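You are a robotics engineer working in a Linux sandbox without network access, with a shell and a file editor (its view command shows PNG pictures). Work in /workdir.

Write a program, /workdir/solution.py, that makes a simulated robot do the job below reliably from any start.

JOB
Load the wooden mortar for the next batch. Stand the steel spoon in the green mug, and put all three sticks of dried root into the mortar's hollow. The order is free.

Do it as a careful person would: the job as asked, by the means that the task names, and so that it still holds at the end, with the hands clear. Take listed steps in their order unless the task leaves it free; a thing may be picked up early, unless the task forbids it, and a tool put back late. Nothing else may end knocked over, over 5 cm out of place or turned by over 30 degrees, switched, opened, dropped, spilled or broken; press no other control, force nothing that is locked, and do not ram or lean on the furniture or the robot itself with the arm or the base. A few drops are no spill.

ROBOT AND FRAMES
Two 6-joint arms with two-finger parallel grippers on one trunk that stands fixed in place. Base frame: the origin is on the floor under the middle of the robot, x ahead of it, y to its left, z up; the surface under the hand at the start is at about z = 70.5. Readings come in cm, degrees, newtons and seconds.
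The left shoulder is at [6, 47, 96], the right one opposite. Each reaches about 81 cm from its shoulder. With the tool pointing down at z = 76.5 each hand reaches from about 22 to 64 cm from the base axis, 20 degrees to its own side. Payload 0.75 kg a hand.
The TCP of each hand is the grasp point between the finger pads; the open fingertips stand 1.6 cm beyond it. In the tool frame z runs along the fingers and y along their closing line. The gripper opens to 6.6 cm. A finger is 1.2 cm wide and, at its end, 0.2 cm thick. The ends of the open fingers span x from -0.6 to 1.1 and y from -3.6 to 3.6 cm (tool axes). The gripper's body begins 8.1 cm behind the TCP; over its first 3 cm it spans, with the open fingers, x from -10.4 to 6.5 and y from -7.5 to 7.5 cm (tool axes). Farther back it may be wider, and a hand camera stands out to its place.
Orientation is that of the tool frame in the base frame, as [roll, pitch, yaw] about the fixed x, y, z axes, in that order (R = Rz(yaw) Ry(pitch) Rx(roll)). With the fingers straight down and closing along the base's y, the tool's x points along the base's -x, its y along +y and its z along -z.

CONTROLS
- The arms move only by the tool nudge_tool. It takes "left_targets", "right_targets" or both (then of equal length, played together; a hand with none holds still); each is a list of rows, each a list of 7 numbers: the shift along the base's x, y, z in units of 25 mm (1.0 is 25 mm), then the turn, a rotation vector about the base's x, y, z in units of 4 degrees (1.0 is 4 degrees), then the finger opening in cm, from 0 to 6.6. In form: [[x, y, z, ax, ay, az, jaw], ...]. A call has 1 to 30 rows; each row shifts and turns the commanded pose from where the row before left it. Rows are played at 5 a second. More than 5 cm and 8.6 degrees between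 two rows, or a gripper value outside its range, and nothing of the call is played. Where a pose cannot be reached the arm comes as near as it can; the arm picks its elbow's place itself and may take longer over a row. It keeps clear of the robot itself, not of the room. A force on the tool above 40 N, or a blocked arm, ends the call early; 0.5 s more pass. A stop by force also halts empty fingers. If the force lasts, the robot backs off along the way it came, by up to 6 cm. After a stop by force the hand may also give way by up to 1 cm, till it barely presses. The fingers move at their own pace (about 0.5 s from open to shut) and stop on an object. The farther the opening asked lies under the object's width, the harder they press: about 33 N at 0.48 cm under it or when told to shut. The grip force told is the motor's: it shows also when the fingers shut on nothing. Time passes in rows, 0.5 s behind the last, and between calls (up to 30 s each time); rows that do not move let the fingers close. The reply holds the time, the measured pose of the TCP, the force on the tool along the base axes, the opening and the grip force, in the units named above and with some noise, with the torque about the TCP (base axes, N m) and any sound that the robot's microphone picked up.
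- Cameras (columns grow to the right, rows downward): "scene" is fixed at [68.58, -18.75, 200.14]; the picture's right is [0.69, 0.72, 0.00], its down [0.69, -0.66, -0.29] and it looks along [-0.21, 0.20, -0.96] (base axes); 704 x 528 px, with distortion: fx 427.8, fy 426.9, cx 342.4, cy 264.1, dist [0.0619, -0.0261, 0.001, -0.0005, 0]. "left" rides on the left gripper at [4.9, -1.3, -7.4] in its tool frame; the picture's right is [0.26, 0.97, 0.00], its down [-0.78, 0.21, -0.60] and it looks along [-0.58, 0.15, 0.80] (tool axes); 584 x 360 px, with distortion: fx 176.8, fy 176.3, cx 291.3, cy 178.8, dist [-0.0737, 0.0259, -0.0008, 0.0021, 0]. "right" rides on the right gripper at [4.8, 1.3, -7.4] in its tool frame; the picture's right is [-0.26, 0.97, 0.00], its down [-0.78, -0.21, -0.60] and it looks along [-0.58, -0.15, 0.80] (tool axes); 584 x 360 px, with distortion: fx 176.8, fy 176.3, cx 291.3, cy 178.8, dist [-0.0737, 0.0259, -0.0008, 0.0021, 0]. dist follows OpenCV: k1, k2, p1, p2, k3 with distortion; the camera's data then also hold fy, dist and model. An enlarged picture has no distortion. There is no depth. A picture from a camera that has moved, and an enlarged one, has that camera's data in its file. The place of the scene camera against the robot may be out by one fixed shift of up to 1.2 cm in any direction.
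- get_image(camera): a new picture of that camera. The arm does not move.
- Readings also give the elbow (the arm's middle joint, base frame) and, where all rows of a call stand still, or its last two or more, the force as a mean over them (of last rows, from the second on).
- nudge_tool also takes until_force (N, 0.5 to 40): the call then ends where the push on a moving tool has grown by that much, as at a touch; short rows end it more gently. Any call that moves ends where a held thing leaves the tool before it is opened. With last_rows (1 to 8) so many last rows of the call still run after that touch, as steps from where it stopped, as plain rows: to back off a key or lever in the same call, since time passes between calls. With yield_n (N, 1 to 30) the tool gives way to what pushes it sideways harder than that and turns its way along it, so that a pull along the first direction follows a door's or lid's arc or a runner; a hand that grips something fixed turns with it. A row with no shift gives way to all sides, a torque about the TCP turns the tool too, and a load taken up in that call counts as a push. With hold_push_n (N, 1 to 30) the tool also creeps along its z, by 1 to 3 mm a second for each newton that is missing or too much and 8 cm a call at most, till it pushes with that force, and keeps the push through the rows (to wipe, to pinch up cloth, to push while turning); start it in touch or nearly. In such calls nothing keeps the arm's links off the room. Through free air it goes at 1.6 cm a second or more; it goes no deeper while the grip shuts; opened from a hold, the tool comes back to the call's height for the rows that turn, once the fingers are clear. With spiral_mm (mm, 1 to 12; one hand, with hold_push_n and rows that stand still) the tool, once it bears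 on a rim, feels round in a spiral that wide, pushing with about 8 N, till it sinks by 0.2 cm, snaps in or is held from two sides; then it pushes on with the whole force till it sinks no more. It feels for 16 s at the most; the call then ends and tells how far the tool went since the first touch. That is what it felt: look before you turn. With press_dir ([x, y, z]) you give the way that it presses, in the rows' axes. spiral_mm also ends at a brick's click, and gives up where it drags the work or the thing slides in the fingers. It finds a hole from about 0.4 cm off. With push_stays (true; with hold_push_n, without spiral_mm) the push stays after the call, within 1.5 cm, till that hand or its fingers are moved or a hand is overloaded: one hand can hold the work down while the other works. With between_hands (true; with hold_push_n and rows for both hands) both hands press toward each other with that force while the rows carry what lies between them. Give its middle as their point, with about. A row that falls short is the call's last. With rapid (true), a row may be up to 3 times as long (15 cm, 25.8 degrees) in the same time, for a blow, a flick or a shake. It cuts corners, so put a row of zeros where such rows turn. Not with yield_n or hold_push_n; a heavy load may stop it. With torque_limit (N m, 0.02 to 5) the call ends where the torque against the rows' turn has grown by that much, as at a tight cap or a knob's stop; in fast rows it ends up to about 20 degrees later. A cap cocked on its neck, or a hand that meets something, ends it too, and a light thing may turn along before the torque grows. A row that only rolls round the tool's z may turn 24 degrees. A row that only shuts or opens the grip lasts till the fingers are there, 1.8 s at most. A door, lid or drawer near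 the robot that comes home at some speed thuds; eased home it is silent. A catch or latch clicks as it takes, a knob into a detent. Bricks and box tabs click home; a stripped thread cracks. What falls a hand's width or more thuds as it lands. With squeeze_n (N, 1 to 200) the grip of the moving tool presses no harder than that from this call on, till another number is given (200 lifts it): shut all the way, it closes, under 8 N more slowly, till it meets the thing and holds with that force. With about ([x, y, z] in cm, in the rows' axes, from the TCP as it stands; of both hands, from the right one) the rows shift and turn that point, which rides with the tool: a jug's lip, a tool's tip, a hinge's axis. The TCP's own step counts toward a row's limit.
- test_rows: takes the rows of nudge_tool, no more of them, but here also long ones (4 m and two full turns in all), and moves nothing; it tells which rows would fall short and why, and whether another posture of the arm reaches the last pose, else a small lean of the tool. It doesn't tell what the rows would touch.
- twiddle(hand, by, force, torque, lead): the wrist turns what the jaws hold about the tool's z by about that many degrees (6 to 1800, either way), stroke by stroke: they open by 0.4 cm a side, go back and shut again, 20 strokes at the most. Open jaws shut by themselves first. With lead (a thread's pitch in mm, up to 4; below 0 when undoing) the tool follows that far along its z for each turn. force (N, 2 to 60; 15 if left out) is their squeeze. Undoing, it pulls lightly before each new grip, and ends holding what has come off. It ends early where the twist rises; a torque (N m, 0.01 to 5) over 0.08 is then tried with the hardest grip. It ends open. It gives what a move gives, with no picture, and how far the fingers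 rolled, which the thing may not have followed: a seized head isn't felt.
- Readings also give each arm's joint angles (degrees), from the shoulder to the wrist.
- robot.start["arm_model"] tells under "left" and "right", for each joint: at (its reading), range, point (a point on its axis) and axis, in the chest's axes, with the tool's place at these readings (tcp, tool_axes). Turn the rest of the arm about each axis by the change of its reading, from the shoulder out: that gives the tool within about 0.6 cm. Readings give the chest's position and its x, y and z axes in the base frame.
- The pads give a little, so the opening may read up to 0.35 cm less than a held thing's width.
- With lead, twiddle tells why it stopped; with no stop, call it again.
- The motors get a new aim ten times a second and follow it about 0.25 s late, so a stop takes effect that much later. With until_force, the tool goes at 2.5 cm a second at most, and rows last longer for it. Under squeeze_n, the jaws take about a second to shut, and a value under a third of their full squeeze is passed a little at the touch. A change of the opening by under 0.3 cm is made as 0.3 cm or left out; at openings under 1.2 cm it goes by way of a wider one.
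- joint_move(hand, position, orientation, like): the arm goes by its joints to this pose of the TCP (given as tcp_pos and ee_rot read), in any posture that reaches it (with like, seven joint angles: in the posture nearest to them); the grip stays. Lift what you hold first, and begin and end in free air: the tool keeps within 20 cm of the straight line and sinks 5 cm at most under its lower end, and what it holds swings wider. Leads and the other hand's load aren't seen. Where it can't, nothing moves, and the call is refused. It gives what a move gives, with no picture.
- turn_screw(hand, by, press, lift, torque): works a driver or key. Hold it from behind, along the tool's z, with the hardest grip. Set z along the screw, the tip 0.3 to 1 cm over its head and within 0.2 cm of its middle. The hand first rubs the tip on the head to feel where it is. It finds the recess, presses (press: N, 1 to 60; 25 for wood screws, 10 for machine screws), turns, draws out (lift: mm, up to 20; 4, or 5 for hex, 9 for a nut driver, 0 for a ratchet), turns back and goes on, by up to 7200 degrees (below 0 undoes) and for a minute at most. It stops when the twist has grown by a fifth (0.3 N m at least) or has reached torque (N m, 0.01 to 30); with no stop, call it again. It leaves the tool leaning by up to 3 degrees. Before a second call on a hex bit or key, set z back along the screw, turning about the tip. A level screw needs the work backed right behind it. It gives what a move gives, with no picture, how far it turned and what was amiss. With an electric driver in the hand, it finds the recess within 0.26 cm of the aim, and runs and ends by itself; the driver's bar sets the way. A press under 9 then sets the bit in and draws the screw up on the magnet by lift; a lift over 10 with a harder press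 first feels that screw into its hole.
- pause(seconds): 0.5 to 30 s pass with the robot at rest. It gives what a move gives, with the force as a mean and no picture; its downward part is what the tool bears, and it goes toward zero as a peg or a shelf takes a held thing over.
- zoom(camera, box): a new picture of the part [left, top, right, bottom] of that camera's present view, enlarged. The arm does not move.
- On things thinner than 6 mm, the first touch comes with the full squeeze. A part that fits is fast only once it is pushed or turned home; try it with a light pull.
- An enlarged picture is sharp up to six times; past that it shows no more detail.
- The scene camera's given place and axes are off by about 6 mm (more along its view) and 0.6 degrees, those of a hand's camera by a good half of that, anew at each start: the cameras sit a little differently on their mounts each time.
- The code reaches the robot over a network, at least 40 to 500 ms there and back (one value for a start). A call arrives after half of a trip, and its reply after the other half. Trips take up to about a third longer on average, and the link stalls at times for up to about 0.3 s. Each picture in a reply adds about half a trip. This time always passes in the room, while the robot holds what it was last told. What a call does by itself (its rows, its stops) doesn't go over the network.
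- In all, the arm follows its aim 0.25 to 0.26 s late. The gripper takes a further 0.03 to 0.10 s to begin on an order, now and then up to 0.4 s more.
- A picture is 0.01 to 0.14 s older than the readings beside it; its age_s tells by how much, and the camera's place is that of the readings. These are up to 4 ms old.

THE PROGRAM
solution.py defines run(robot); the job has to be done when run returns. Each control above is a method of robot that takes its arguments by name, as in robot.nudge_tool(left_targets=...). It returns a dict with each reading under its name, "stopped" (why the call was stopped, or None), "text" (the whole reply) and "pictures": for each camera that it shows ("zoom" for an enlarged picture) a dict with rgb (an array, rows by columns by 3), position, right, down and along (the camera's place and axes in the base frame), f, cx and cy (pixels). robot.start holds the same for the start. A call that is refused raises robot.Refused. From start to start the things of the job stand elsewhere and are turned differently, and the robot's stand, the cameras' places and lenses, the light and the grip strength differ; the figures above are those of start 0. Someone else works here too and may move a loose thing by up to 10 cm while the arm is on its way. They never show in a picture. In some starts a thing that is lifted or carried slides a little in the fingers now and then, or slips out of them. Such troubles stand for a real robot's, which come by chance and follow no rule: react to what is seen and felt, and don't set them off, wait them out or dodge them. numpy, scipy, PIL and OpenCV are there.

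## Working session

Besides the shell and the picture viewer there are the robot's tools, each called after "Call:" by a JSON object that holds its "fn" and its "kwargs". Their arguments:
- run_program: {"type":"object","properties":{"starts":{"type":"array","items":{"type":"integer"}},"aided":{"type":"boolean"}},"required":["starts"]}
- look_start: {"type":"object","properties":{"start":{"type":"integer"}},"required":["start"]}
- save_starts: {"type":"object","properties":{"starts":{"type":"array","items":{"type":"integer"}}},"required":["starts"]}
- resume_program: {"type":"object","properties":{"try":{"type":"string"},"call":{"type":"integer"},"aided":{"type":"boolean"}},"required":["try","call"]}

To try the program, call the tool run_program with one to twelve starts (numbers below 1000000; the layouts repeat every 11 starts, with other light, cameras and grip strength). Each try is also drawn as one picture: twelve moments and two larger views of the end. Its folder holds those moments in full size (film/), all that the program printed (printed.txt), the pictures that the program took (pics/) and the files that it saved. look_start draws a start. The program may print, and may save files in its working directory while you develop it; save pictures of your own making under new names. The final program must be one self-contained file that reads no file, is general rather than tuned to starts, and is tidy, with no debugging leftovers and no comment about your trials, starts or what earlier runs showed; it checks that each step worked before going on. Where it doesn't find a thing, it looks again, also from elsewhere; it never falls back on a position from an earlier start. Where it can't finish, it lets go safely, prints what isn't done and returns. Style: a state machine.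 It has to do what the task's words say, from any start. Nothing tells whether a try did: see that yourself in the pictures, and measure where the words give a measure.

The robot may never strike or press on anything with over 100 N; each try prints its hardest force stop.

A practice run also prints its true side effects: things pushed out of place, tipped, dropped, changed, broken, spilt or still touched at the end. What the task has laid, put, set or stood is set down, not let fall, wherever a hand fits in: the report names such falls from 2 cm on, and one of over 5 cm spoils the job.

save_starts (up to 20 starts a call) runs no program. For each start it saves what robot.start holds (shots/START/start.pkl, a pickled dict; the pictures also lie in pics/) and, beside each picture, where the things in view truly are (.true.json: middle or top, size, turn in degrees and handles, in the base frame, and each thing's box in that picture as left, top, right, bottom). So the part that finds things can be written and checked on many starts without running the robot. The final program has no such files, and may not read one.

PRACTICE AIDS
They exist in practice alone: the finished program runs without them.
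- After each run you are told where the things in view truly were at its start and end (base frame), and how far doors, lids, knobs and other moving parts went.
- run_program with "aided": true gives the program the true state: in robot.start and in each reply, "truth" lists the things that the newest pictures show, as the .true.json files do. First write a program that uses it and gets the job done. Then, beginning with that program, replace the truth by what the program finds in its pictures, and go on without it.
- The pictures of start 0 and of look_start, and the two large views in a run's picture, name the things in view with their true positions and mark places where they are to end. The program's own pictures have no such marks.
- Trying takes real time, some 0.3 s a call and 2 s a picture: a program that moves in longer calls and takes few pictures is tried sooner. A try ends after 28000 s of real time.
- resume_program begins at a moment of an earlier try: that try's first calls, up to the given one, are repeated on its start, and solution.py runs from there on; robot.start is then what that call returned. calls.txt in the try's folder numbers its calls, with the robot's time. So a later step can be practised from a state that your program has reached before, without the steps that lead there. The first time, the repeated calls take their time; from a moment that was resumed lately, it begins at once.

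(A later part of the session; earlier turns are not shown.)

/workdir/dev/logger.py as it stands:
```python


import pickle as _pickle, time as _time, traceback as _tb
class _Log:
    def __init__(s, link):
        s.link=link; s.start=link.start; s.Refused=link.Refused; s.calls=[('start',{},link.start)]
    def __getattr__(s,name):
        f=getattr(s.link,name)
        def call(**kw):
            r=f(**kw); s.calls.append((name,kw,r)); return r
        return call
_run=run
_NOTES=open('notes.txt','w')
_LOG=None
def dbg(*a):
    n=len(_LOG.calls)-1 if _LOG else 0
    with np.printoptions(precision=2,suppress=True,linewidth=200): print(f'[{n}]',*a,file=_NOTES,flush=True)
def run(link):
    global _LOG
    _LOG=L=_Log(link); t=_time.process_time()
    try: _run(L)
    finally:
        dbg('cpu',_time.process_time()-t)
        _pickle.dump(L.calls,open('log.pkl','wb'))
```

```bash
cd /workdir; ls; ls dev dev/parts; cat build.sh final.sh; wc -l dev/parts/*
```

```text
__pycache__
build.sh
dev
final.sh
pics
runs
shots
solution.py
start0
v
dev:
allcal.py
bsab.sh
bsab2.sh
bspoon.sh
bwall.sh
cache.py
cal.pkl
carries.pkl
ends.py
exp1.py
expo.py
f0.py
g.py
grab.py
grab2.py
kin0.py
l1.py
l2.py
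logger.py
mont.py
mv.py
n.sh
p0.py
parts
parts_v10
parts_v11
parts_v12
parts_v9
pics.py
rep.py
rerun.py
s.sh
sabotage.py
sabwall.py
sfm.py
sfm2.py
sfm3.py
sl3.py
slide.py
slide2.py
slips.py
spoononly.py
stickset.py
t1.py
t10.py
t11.py
t12.py
t13.py
t14.py
t15.py
t16.py
t17.py
t18.py
t19.py
t2.py
t20.py
t21.py
t3.py
t30.py
t31.py
t32.py
t33.py
t34.py
t35.py
t36.py
t37.py
t38.py
t39.py
t4.py
t40.py
t41.py
t42.py
t43.py
t44.py
t5.py
t6.py
t7.py
t8.py
t9.py
t_data.py
tr.py
vp.py
w78.pkl
wall.pkl

dev/parts:
a_geometry.py
b_arm.py
c_view.py
d_find.py
e_world.py
f_plan.py
g_move.py
h_job.py
#!/bin/bash
cd /workdir; cat dev/parts/*.py dev/logger.py > solution.py; python3 -m py_compile solution.py && wc -l solution.py
#!/bin/bash
cd /workdir; cat dev/parts/*.py | grep -v -E '^\s*dbg\(' > solution.py; python3 -m py_compile solution.py && wc -l solution.py; grep -n "dbg" solution.py
   93 dev/parts/a_geometry.py
  158 dev/parts/b_arm.py
  191 dev/parts/c_view.py
  373 dev/parts/d_find.py
  319 dev/parts/e_world.py
  134 dev/parts/f_plan.py
  144 dev/parts/g_move.py
  298 dev/parts/h_job.py
 1710 total
```

```bash
cd /workdir; cat dev/parts/a_geometry* dev/parts/b_arm*
```

```text
"""Stand the spoon in the mug and lay the three sticks of root into the mortar's hollow.

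Lengths are in cm, angles in degrees, poses are 4 x 4 matrices in the robot's base frame.
"""
import copy
import functools
import heapq
import itertools
import math
from dataclasses import dataclass

import cv2
import numpy as np
from scipy import ndimage
from scipy.optimize import linear_sum_assignment
from scipy.spatial.transform import Rotation

TABLE = 70.5
OPEN = 6.6
UP = np.array([0.0, 0.0, 1.0])
DOWN = np.diag([-1.0, 1.0, -1.0])


class Trouble(Exception):
    """A step did not work; the state machine decides how to go on."""


# ---------------------------------------------------------------------------------- geometry

def rot(axis, angle):
    """Rotation about the x (0), y (1) or z (2) axis."""
    c, s = math.cos(math.radians(angle)), math.sin(math.radians(angle))
    i, j = (axis + 1) % 3, (axis + 2) % 3
    turn = np.eye(3)
    turn[i, i], turn[i, j], turn[j, i], turn[j, j] = c, -s, s, c
    return turn


def turn_of(vector):
    return Rotation.from_rotvec(vector, degrees=True).as_matrix()


def vector_of(turn):
    return Rotation.from_matrix(turn).as_rotvec(degrees=True)


def pose(position=(0, 0, 0), turn=np.eye(3)):
    result = np.eye(4)
    result[:3, :3], result[:3, 3] = turn, position
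    return result


def apply(frame, points):
    return np.asarray(points) @ frame[:3, :3].T + frame[:3, 3]


def spread_out(frames, points):
    """The points as placed by each of many poses."""
    return points @ frames[:, :3, :3].transpose(0, 2, 1) + frames[:, None, :3, 3]


def inverse(frame):
    return pose(-frame[:3, :3].T @ frame[:3, 3], frame[:3, :3].T)


def shifted(frame, by):
    return pose(frame[:3, 3] + by, frame[:3, :3])


def difference(start, end):
    """Shift and rotation vector, in the base axes, that lead from one pose to another."""
    return end[:3, 3] - start[:3, 3], vector_of(end[:3, :3] @ start[:3, :3].T)


def moved(frame, shift, turn):
    return pose(frame[:3, 3] + shift, turn_of(turn) @ frame[:3, :3])


def norm(vector):
    return np.sqrt(np.einsum("...i,...i", vector, vector))


def unit(vector):
    return vector / np.maximum(norm(vector), 1e-9)[..., None]


def heading(vector):
    return math.degrees(math.atan2(vector[1], vector[0]))


def hand_turn(yaw, pitch=0.0, roll=0.0):
    """Fingers down and facing yaw, then swung forward by pitch and to the left by roll."""
    return rot(2, yaw) @ rot(0, roll) @ rot(1, -pitch) @ DOWN


# -------------------------------------------------------------------------------------- arms

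LAST_LINK_TO_TOOL = np.array([[0.0, 0.0, 1.0], [0.0, 1.0, 0.0], [-1.0, 0.0, 0.0]])
ELBOW_KINK = 11.22
LEAST_WRIST_BEND = 14.0
FRICTION = np.array([0.12, 0.9, 0.35, 0.1, 0.15, 0.1])  # how far each joint trails its command


class Arm:
    """Kinematics and state of one arm. Its true joint angles are the readings plus offset."""

    def __init__(self, name, start):
        model = start["arm_model"][name]
        points = np.array(model["point"])
        self.name = name
        self.sign = 1.0 if name == "right" else -1.0
        self.shoulder = points[1] + np.round(start["chest position"], 1)
        self.upper, self.fore = norm(points[3] - points[1]), norm(points[5] - points[3])
        self.hand = norm(np.array(model["tcp"]) - points[5])
        self.low, self.high = np.delete(np.array(model["range"]), 2, axis=0).T + [[7.0], [-7.0]]
        self.low[4] = LEAST_WRIST_BEND
        self.offset = np.zeros(6)
        self.mount = np.eye(4)
        self.white = np.ones(3, np.float32)
        self.slack = np.zeros(6)
        self.jaw = OPEN
        self.load = self.view = None
        self.update(start)
        self.aim = self.reading

    def update(self, reply):
        name = self.name
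        self.reading = pose(reply[name + "_tcp_pos"],
                            Rotation.from_euler("xyz", reply[name + "_ee_rot"], degrees=True).as_matrix())
        self.angles = np.delete(np.array(reply[name + "_joint angles"], float), 2)
        self.width = reply[name + "_grip_width"]
        self.force = np.array(reply[name + "_ft_force"])

    def chain(self, q):
        """Elbow, wrist and tool pose at the joint angles q."""
        waist = rot(2, self.sign * q[0])
        elbow = self.shoulder + (waist @ rot(1, q[1] + ELBOW_KINK - 90))[:, 0] * self.upper
        forearm = waist @ rot(1, q[1] + q[2] - 90)
        wrist = elbow + forearm[:, 0] * self.fore
        tool = forearm @ rot(0, self.sign * q[3]) @ rot(1, q[4]) @ rot(0, self.sign * q[5]) @ LAST_LINK_TO_TOOL
        return elbow, wrist, pose(wrist + tool[:, 2] * self.hand, tool)

    def forward(self, q):
        return self.chain(q)[2]

    def solve(self, tool, spare=0.6):
        """Joint angles for a tool pose with elbow up and wrist bent down, or None."""
        wrist = tool[:3, 3] - tool[:3, 2] * self.hand - self.shoulder
        reach, a, b = math.sqrt(wrist @ wrist), self.upper, self.fore
        if not 18.0 < reach < a + b - spare:
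            return None
        waist = heading(wrist)
        rise = math.degrees(math.asin(wrist[2] / reach) + math.acos((a * a + reach**2 - b * b) / (2 * a * reach)))
        shoulder = 90 - ELBOW_KINK - rise
        elbow = 180 + ELBOW_KINK - math.degrees(math.acos((a * a + b * b - reach**2) / (2 * a * b)))
        rest = (rot(2, waist) @ rot(1, shoulder + elbow - 90)).T @ tool[:3, :3] @ LAST_LINK_TO_TOOL.T
        bend = math.degrees(math.acos(min(1.0, max(-1.0, rest[0, 0]))))
        q = np.array([self.sign * waist, shoulder, elbow, self.sign * heading((-rest[2, 0], rest[1, 0])),
                      bend, self.sign * heading((rest[0, 2], rest[0, 1]))])
        return q if (q > self.low).all() and (q < self.high).all() and abs(q[3]) < 100 else None

    def correction(self, angles, offset):
        """What carries a pose as read at these joint readings to where it truly is."""
        return self.forward(angles + offset) @ inverse(self.forward(angles))

    @property
    def q(self):
        return self.angles + self.offset

    @property
    def tool(self):
        return self.correction(self.angles, self.offset) @ self.reading

    def aims(self, path):
        """Commanded poses that draw the arm along a path of true joint angles against its friction."""
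        lead = difference(self.correction(self.angles, self.slack) @ self.reading, self.aim)
        result = []
        for before, q in zip([self.q, *path], path):
            self.slack = np.clip(self.slack + 6.0 * (q - before), -FRICTION, FRICTION)
            result.append(moved(self.forward(q - self.offset + self.slack), *lead))
        return result

    def line(self, q, goal, step):
        """Joint angles along a straight move of the tool from the posture q, or None."""
        start = self.forward(q)
        shift, turn = difference(start, goal)
        count = max(1, math.ceil(max(norm(shift) / step, norm(turn) / (2.5 * step))))
        path = []
        for k in range(1, count + 1):
            path.append(self.solve(moved(start, shift * k / count, turn * k / count), spare=0.1))
            if path[-1] is None or np.abs(path[-1] - q).max() > 60:
                return None
            q = path[-1]
        return path

    def sweep(self, q, goal, step):
        """Joint angles along a move that is straight in the joints."""
        far = norm(self.forward(goal)[:3, 3] - self.forward(q)[:3, 3])
        count = max(1, math.ceil(max(far / step, np.abs(goal - q).max() / (2.0 * step))))
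        return [q + (goal - q) * k / count for k in range(1, count + 1)]


class Robot:
    """The controls, with the arms' commanded and measured poses kept up to date."""

    def __init__(self, link):
        self.link = link
        self.left, self.right = Arm("left", link.start), Arm("right", link.start)
        self.arms = (self.left, self.right)

    def other(self, arm):
        return self.left if arm is self.right else self.right

    def note(self, reply):
        for arm in self.arms:
            arm.update(reply)
        return reply

    def play(self, aims, **options):
        """Lead each arm through its list of (commanded pose, opening); return why it stopped, if it did."""
        rows = {}
        for arm, steps in aims.items():
            rows[arm] = []
            for aim, jaw in steps:
                shift, turn = difference(arm.aim, aim)
                parts = max(1, math.ceil(max(norm(shift) / 4.5, norm(turn) / 8.0)))
                rows[arm] += [[*map(float, shift / parts / 2.5), *map(float, turn / parts / 4.0), float(jaw)]] * parts
                arm.aim, arm.jaw = aim, jaw
        count = max(map(len, rows.values()))
        for arm in rows:
            rows[arm] += [[0.0] * 6 + [float(arm.jaw)]] * (count - len(rows[arm]))
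        for first in range(0, count, 30):
            targets = {arm.name + "_targets": rows[arm][first:first + 30] for arm in rows}
            reply = self.note(self.link.nudge_tool(**targets, **options))
            if reply["stopped"]:
                for arm in rows:
                    arm.aim, arm.slack = arm.reading, np.zeros(6)
                return str(reply["stopped"])
        return None

    def follow(self, paths, jaw=None, **options):
        """Follow paths of true joint angles."""
        return self.play({arm: [(aim, arm.jaw if jaw is None else jaw) for aim in arm.aims(path)]
                          for arm, path in paths.items()}, **options)

    def pause(self, seconds):
        self.note(self.link.pause(seconds=seconds))

    def picture(self, arm):
        arm.view = View(self.link.get_image(camera=arm.name)["pictures"][arm.name], arm)
        return arm.view
```

```bash
cd /workdir; cat dev/parts/g_move*
```

```text
# ------------------------------------------------------------------------------------- moving

BLOCKED = 1.2  # a hand that stays so far behind its way has met something
BEARING = 12.0  # an upward force, in N, that friction does not explain


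class Mover:
    """Moves the arms around the things that the world knows of."""

    def __init__(self, robot, world):
        self.robot, self.world = robot, world
        self.lookouts = []

    def room(self, arm, tools):
        """Room left by the hand and its load at each of the poses."""
        thing, hold = arm.load or (None, None)
        room = self.world.clearance(arm, tools, max(arm.jaw, arm.width), thing)
        if thing:
            carried = spread_out(tools @ inverse(hold), thing.points)
            room = np.minimum(room, self.world.distance(carried, thing).min(axis=1))
        other = self.robot.other(arm)
        elbow, wrist, tool = other.chain(other.q)
        hand = spread_out(tools, hand_points(arm.sign, OPEN)[0])
        apart = np.minimum(rod_distance(hand, elbow, wrist, 6.0), rod_distance(hand, wrist, tool[:3, 3], 8.0))
        return np.minimum(room, apart.min(axis=1))

    def is_free(self, arm, path, least):
        """Whether a path has 2 cm of room; toward its ends it may taper to what there is, but not below least."""
        tools = np.array([arm.forward(q) for q in path])
        room = self.room(arm, tools)
        wanted = [max(room[end], least) - 0.2 + 0.2 * norm(tools[:, :3, 3] - tools[end, :3, 3]) for end in (0, -1)]
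        return (room >= np.minimum(np.minimum(*wanted), 2.0)).all()

    def route(self, arm, goal, step):
        """Joint angles along a way to the goal: straight if there is room, else over the things."""
        for height in (0, 86, 89, 93, 98, 104, 112):
            corners = [raised(arm, tool, max(0.0, height - tool[2, 3])) for tool in (arm.tool, goal)]
            corners[0] = arm.tool if height <= arm.tool[2, 3] else corners[0]
            if any(corner is None for corner in corners):
                continue
            up = [arm.q] if height <= arm.tool[2, 3] else arm.line(arm.q, corners[0], min(step, 2.0))
            down = arm.line(arm.solve(corners[1]), goal, min(step, 2.0))
            if not up or not down:
                continue
            for over in (arm.line(up[-1], corners[1], step), arm.sweep(up[-1], arm.solve(corners[1]), step)):
                if over and self.is_free(arm, [up[-1], *over], 0.0 if height else -9.0):
                    return up + over + down
        raise Trouble(f"the {arm.name} arm finds no free way")

    def run(self, paths, jaw=None):
        stopped = self.robot.follow(paths, jaw)
        if stopped:
            raise Trouble(stopped)
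        for arm in paths:
            if arm.load and not arm.load[0].is_held(arm):
                raise Trouble(f"the {arm.load[0].name} has left the fingers")

    def travel(self, arm, goal, jaw=None):
        if goal is None:
            raise Trouble(f"the {arm.name} arm cannot reach where it has to go")
        self.run({arm: self.route(arm, goal, 2.5 if arm.load else 4.0)}, jaw)
        dbg('travel', arm.name, *difference(arm.tool, goal), arm.width)

    def straight(self, arm, goal, step=1.0, jaw=None):
        """Move in a straight line; returns how far off the goal the tool has come to rest."""
        path = arm.line(arm.q, goal, step) if goal is not None else None
        if path is None:
            raise Trouble(f"the {arm.name} arm cannot move on in a straight line")
        self.run({arm: path}, jaw)
        dbg('straight', arm.name, *difference(arm.tool, goal), 'F', arm.force, arm.width)
        return norm(difference(arm.tool, goal)[0])

    def settle(self, arm, goal, tolerance):
        """Take out what friction has left of the way, but do not press on what the hand touches."""
        for _ in range(2):
            if norm(difference(arm.tool, goal)[0]) > tolerance and arm.force[2] < BEARING:
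                self.straight(arm, goal)

    def descend(self, arm, goal, step):
        if self.straight(arm, goal, step) > BLOCKED:
            raise Trouble(f"something is in the way of the {arm.name} hand")

    def seat(self, arm):
        """Go a little farther down, until the load bears on what is under it."""
        for _ in range(3):
            if arm.force[2] > BEARING or self.straight(arm, shifted(arm.tool, -0.5 * UP)) > 0.4:
                break

    def grip(self, arm, jaw, tool=None):
        """Move the fingers, and the tool a little with them. A thing that shifts between them ends a call early."""
        for _ in range(3):
            path = arm.line(arm.q, tool, 0.2) if tool is not None else None
            aims = arm.aims(path) if path else [arm.aim] * 3
            stopped = self.robot.play({arm: [(aim, jaw) for aim in aims]})
            if not stopped:
                return
        raise Trouble(stopped)

    def withdraw(self, arm):
        """Open the fingers, draw them back along themselves and rise clear of the things."""
        arm.load = None
        self.grip(arm, min(OPEN, max(arm.width + 1.4, 3.2)))
        back = shifted(arm.tool, -4.0 * arm.tool[:3, 2])
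        room_here, room_there = self.room(arm, np.array([arm.tool, back]))
        free = arm.line(arm.q, back, 1.0) and room_there > min(0.0, room_here)
        self.straight(arm, back if free else raised(arm, arm.tool, 3.5))
        self.straight(arm, raised(arm, arm.tool, 6.0), 2.0, OPEN)

    def viewpoint(self, arm, points, near, pull):
        """A free pose, drawn toward near by pull, from which the camera sees the points well and in a new way."""
        middle, eye = points.mean(axis=0), inverse(arm.view.tool)[:3, 3]
        turns = [near[:3, :3]] + [hand_turn(heading(middle - arm.shoulder) + yaw, pitch)
                                  for yaw in range(-120, 121, 30) for pitch in (-15, 0, 15, 30, 45)]
        sights = np.array([distance * rot(0, sideways) @ rot(1, -forward) @ UP for distance in (17, 20, 24, 28, 33)
                           for sideways in range(-50, 51, 10) for forward in (0, 8, 16, 28)])
        tools = np.repeat([pose(turn=turn) for turn in turns], len(sights), axis=0)
        tools[:, :3, 3] = np.vstack([middle - (eye + sights) @ turn.T for turn in turns])
        local = (points - tools[:, None, :3, 3]) @ tools[:, :3, :3]
        free = arm.view.beside_hand(arm.width if arm.load else OPEN, arm.load)
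        free = cv2.erode(free, np.ones((21, 21), np.uint8), borderValue=0)
        hidden = 1 - sample(free, arm.view.pixels_of_hand(local), cv2.INTER_NEAREST).mean(axis=1)
        eyes = spread_out(tools, eye[None])
        hidden += behind_mortar(self.world.mortar, eyes, (points + 2 * middle) / 3).mean(axis=1)
        slant = 1 - unit(eyes[:, 0] - middle)[:, 2]
        detour = 0.07 * norm(tools[:, :3, 3] - near[:3, 3]) + 0.006 * norm(vector_of(tools[:, :3, :3] @ near[:3, :3].T))
        costs = 4.0 * hidden**1.5 + 2.0 * slant + 4.0 * slant**2 + pull * detour
        if arm.load:
            costs += self.world.peril(tools[:, :3, 3])
        for lookout in self.lookouts:
            costs += 2.0 * np.exp(-norm(tools[:, :3, 3] - lookout[:3, 3]) / 4)
        for index in np.argsort(costs):
            if arm.solve(tools[index], spare=2.0) is not None and self.room(arm, tools[index][None])[0] > 1.5:
                dbg('viewpoint', costs[index], tools[index][:3, 3], tools[index][:3, 2])
                return tools[index]
        return None

    def look(self, arm, middle, radius, near, pull=1.0):
        """Take a picture of what lies within the radius."""
        lookout = self.viewpoint(arm, middle + circle(radius, 25)[1:], near, pull)
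        self.travel(arm, lookout, None if arm.load else OPEN)
        self.lookouts.append(lookout)
        return self.robot.picture(arm)
```

```bash
cd /workdir; cat dev/parts/h_job*
```

```text
# ---------------------------------------------------------------------------------------- job

MOST_STEPS, MOST_TROUBLES = 200, 14
# Places from which the hands look over the table, left and right together: x, y, z, yaw, pitch.
SURVEY = (((36, 42, 106, 0, 0), (38, -46, 108, 0, 0)),
          ((32, 16, 110, 0, 0), (42, -38, 98, -20, 15)),
          ((46, 12, 104, 0, 14), (34, -36, 104, 70, 10)),
          ((36, 2, 103, -40, 20), (44, -36, 108, 0, -5)),
          ((42, 32, 108, 10, 25), (30, -18, 110, 0, 0)),
          ((40, 32, 97, -80, 0), (48, -16, 106, 10, 16)),
          ((36, 34, 95, 0, 0), (36, -4, 105, 40, 12)))
SEARCH = (((50, 44, 100, 20, 5), (50, -50, 100, -20, 5)),
          ((54, 24, 100, -20, 5), (56, -30, 100, 20, 8)),
          ((50, 12, 100, -70, 15), (28, -40, 98, 0, -12)),
          ((28, 20, 98, -20, -12), (50, -20, 100, 70, 15)),
          ((30, 40, 98, 0, -12), (28, -16, 98, 20, -12)))


def station(place):
    return pose(place[:3], hand_turn(*place[3:]))


class Job:
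    """The state machine: each state does one step, checks it and returns the next state.

    survey -> choose -> approach -> hover -> grasp -> carry -> lower -> release -> inspect -> choose ...
    Side ways: search (a thing is not found), rake (it lies against a wall), lay_down (it hangs askew),
    and recover or put_back (a step has failed). The job ends when a survey shows nothing left to do.
    """

    def __init__(self, link):
        self.robot, self.world = Robot(link), World()
        self.mover = Mover(self.robot, self.world)
        self.arm = self.thing = self.plan = self.goal = None
        self.views = []
        self.calibrated = self.just_surveyed = False
        self.troubles = self.setbacks = 0

    def run(self):
        state = self.survey
        for _ in range(MOST_STEPS):
            try:
                dbg('==', state.__name__)
                state = state()
            except (Trouble, self.robot.link.Refused) as trouble:
                print(f"{state.__name__}: {trouble}")
                dbg('TROUBLE', trouble)
                self.troubles += 1
                state = self.recover if self.troubles <= MOST_TROUBLES + 3 else None
            if state is None:
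                break
        print("Not done: " + "; ".join(self.world.undone()) if self.world.undone() else "Done.")

    # -- looking round

    def park(self, arm):
        home = station(SURVEY[0][self.robot.arms.index(arm)])
        if norm(difference(arm.tool, home)[0]) > 3:
            self.mover.travel(arm, home, OPEN)

    def tour(self, places):
        """Take pictures from the places; tells whether all pictures together show every thing."""
        arms = self.robot.arms
        for pair in places:
            paths = {arm: arm.sweep(arm.q, arm.solve(station(place)), 4.0) for arm, place in zip(arms, pair)}
            self.mover.run(paths, OPEN)
            self.views += [self.robot.picture(arm) for arm in arms]
        self.just_surveyed = True
        if not self.calibrated:
            self.calibrated = calibrate(arms, self.views) > (0.85 if places is SURVEY else 0.5)
        return self.calibrated and self.world.take_stock(self.views)

    def survey(self):
        if self.arm:
            self.park(self.arm)
        self.views = []
        return self.choose if self.tour(SURVEY) else self.search

    def search(self):
        self.tour(SEARCH)
        return self.choose if self.world.mortar is not None else None

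    def choose(self):
        """The spoon first, as it lies over the hollow; then the sticks, the farthest first."""
        world = self.world
        things = [world.spoon] * (world.spoon is not None and world.mug is not None)
        if len(world.laid) < STICKS:
            things += sorted(world.sticks, key=lambda stick: (-stick.floor, -norm((stick.frame - world.mortar)[:2, 3])))
        for thing in things if self.troubles < MOST_TROUBLES else ():
            plan = make_plan(world, self.robot, thing)
            if plan:
                dbg('plan', thing.name, thing.frame[:3, 3], plan.arm.name, plan.relay, plan.cost, thing.tool(plan.grip)[:3, 2], plan.stroke)
                self.arm, self.thing, self.plan = plan.arm, thing, plan
                self.just_surveyed, self.setbacks = False, 0
                return self.approach
        return None if self.just_surveyed else self.survey

    # -- taking

    def entry(self):
        return self.thing.entry(self.plan.grip)

    def above(self, tool, by):
        """The pose so high over a grip. Near a wall the hand comes and goes on the side that it leans to."""
        ways = UP, tool[:3, 2] / tool[2, 2]
        room = self.world.clearance(self.arm, np.array([shifted(tool, 4.0 * way) for way in ways]), OPEN, self.thing)
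        return raised(self.arm, shifted(tool, by * (ways[np.argmax(np.minimum(room, 4.0))] - UP)), by)

    def still_there(self, view, radius):
        """Find the thing anew; tells whether the plan for it still holds."""
        frame = self.thing.seen_again(view, self.world, radius)
        if frame is None:
            raise Trouble(f"the {self.thing.name} is no longer where it was")
        shift, turn = difference(self.thing.frame, frame)
        dbg('seen', shift, turn)
        self.thing.frame = frame
        room = self.world.clearance(self.arm, self.entry()[None], self.plan.grip.jaw, self.thing)[0]
        return norm(shift) < 1.5 and abs(turn[2]) < 12 and room > -0.6 and self.arm.solve(self.entry()) is not None

    def approach(self):
        self.park(self.robot.other(self.arm))
        view = self.mover.look(self.arm, self.thing.frame[:3, 3], self.thing.reach, shifted(self.entry(), 10 * UP))
        return self.hover if self.still_there(view, 12) else self.choose

    def hover(self):
        """Take a last look from just above. The grip counts as failed until it has lifted the thing."""
        self.mover.travel(self.arm, self.above(self.entry(), 4.0), OPEN)
        if not self.still_there(self.robot.picture(self.arm), 6):
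            return self.choose
        self.world.failed_grips.append(self.entry())
        return self.rake if self.plan.grip.rakes else self.grasp

    def rake(self):
        """Pull the thing into the open; the next approach shows how far it has come."""
        arm, mover, entry = self.arm, self.mover, self.entry()
        mover.straight(arm, shifted(entry, 2.5 * UP), jaw=self.plan.grip.jaw)
        mover.settle(arm, shifted(entry, 2.5 * UP), 0.4)
        mover.straight(arm, entry, 0.6)
        mover.straight(arm, moved(arm.tool, *self.plan.stroke), 0.8)
        mover.straight(arm, raised(arm, arm.tool, 6.0))
        self.thing.frame = shifted(self.thing.frame, self.plan.stroke[0] * [1, 1, 0])
        return self.choose

    def grasp(self):
        arm, thing, grip, mover = self.arm, self.thing, self.plan.grip, self.mover
        entry, tool = self.entry(), thing.tool(grip)
        mover.straight(arm, self.above(entry, 2.2), jaw=grip.jaw)
        mover.settle(arm, self.above(entry, 2.2), 0.5)
        mover.descend(arm, entry, 0.6)
        mover.settle(arm, entry, 0.4)
        if entry[2, 3] > tool[2, 3] + 0.1:
            mover.grip(arm, thing.width + 0.7, shifted(arm.tool, (tool - entry)[:3, 3]))
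        mover.grip(arm, 0.0)
        dbg('width', arm.width, arm.force, difference(arm.tool, tool)[0])
        if not thing.is_held(arm):
            raise Trouble(f"the fingers have missed the {thing.name}")
        across = tool[:3, 1] * (tool[:3, 1] @ (tool - arm.tool)[:3, 3])
        arm.load = thing, inverse(thing.frame) @ shifted(arm.tool, across)
        mover.straight(arm, self.above(arm.tool, 4.0))
        self.world.failed_grips.pop()
        return self.carry

    # -- bringing

    @property
    def to_mug(self):
        return isinstance(self.thing, Spoon) and not self.plan.relay

    @property
    def to_hollow(self):
        return isinstance(self.thing, Stick) and not self.plan.relay

    @property
    def askew(self):
        """A spoon that has rolled on edge between the fingers may hang anyhow."""
        return isinstance(self.thing, Spoon) and self.arm.width < Spoon.on_edge

    def find_rest(self):
        """The tool's pose with the load on the mortar's top, or else where it came from."""
        arm, thing = self.arm, self.thing
        tool = best_place(self.world, arm, thing, arm.load[1], thing.resting_places(self.world))[1]
        return thing.frame @ arm.load[1] if tool is None else tool

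    def find_goal(self):
        """The tool's pose for setting the load down. Where this grip cannot finish after all, a second one has to."""
        arm, world = self.arm, self.world
        for relay in (True,) if self.plan.relay else (False, True):
            goals = relay_goals(world, self.robot, self.thing) if relay else self.thing.goals(world)
            tool = best_place(world, arm, self.thing, arm.load[1], goals)[1]
            if tool is not None:
                dbg('goal', relay, tool[:3, 3], tool[:3, 2])
                self.plan.relay = relay
                return tool
        raise Trouble(f"there is no way to set the {self.thing.name} down")

    def carry(self):
        """Bring the load to where the camera sees its goal, and see that the goal has not moved."""
        if self.askew:
            return self.lay_down
        arm, world = self.arm, self.world
        near = self.find_goal()
        site = world.mug if self.to_mug else world.mortar
        near[2, 3] = MORTAR_TOP + 7
        if self.to_hollow:
            # A stick must not hang high over the hollow, so the look is taken on the way there.
            near[:2, 3] = site[:2, 3] + (HOLLOW + 8) * unit((arm.tool - site)[:2, 3])
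        radius = MUG_RADIUS + 1 if self.to_mug else HOLLOW
        view = self.mover.look(arm, site[:3, 3], radius, near, 3.0 if self.to_hollow else 1.0)
        seen = (world.see_mug if self.to_mug else world.see_mortar)([view], around(site, 22))
        if not seen:
            raise Trouble(f"the {'mug' if self.to_mug else 'mortar'} is no longer where it was")
        shift = difference(site, world.mug if self.to_mug else world.mortar)[0]
        dbg('site moved', shift)
        return self.lower if norm(shift) < 1.5 and not self.askew else self.carry

    def lay_down(self):
        """Lay a spoon that is held on edge on the mortar's top, so that it can be taken anew."""
        arm, mover, rest = self.arm, self.mover, self.find_rest()
        mover.straight(arm, raised(arm, arm.tool, max(0.0, MORTAR_TOP + 11 - arm.tool[2, 3])), 2.0)
        mover.travel(arm, raised(arm, rest, 9.0))
        mover.straight(arm, shifted(rest, UP * (SPOON[:, 1].max() - SPOON_RISE)), 0.6)
        self.plan.relay = True
        return self.release

    def lower(self):
        arm, mover, goal = self.arm, self.mover, self.find_goal()
        height = OVER_MUG if self.to_mug else 4.0
        mover.travel(arm, raised(arm, goal, height))
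        mover.settle(arm, raised(arm, goal, height), 0.4)
        if self.askew:
            return self.lay_down
        if self.to_mug:
            mover.descend(arm, raised(arm, goal, 6.0), 0.8)
        mover.descend(arm, raised(arm, goal, 2.0), 0.8)
        mover.straight(arm, goal, 0.5)
        if self.to_hollow:
            mover.seat(arm)
        if self.to_mug and mug_is_gone(self.robot.picture(arm), self.world.mug):
            raise Trouble("the mug is not around the spoon")
        return self.release

    def release(self):
        arm, thing, world = self.arm, self.thing, self.world
        thing.frame, thing.floor = arm.tool @ inverse(arm.load[1]), MORTAR_TOP
        if self.to_mug:
            world.spoon = None
        self.mover.withdraw(arm)
        return self.choose if self.plan.relay else self.inspect

    def inspect(self):
        """See that the thing has stayed where it was put."""
        arm, world = self.arm, self.world
        if self.to_mug:
            view = self.mover.look(arm, world.mug[:3, 3] + 3 * UP, 7.0, shifted(arm.tool, 5 * UP))
            arrived = world.standing = world.see_mug([view], around(world.mug, 12)) and spoon_stands([view], world.mug)
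        else:
            world.sticks.remove(self.thing)
            view = self.mover.look(arm, self.thing.frame[:3, 3], self.thing.reach, arm.tool)
            arrived = stick_is_laid([view], world.mortar, self.thing.frame)
            world.laid += [world.stick_in_hollow(self.thing.frame)] * bool(arrived)
        if not arrived:
            raise Trouble(f"the {self.thing.name} is not seen where it was put")
        self.mover.lookouts.clear()
        return self.choose

    # -- after trouble

    def recover(self):
        """Get clear. What is still held is tried again, or else put back; the rest is looked for anew."""
        arm = self.arm
        self.robot.pause(0.5)
        if arm is None:
            return self.survey
        if not (arm.load and self.thing.is_held(arm)):
            if arm.tool[2, 3] < MORTAR_TOP + 6:
                self.mover.withdraw(arm)
            arm.load = None
            return self.survey
        self.setbacks += 1
        clear = raised(arm, arm.tool, max(0.0, MORTAR_TOP + 10 - arm.tool[2, 3]))
        if self.setbacks < 5 and clear is not None:
            self.mover.straight(arm, clear)
        if self.setbacks < 3 and self.troubles < MOST_TROUBLES:
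            return self.carry
        return self.put_back

    def put_back(self):
        rest = self.find_rest()
        self.mover.travel(self.arm, raised(self.arm, rest, 4.0))
        self.mover.straight(self.arm, rest, 0.5)
        self.mover.withdraw(self.arm)
        return self.survey


def run(robot):
    Job(robot).run()
```

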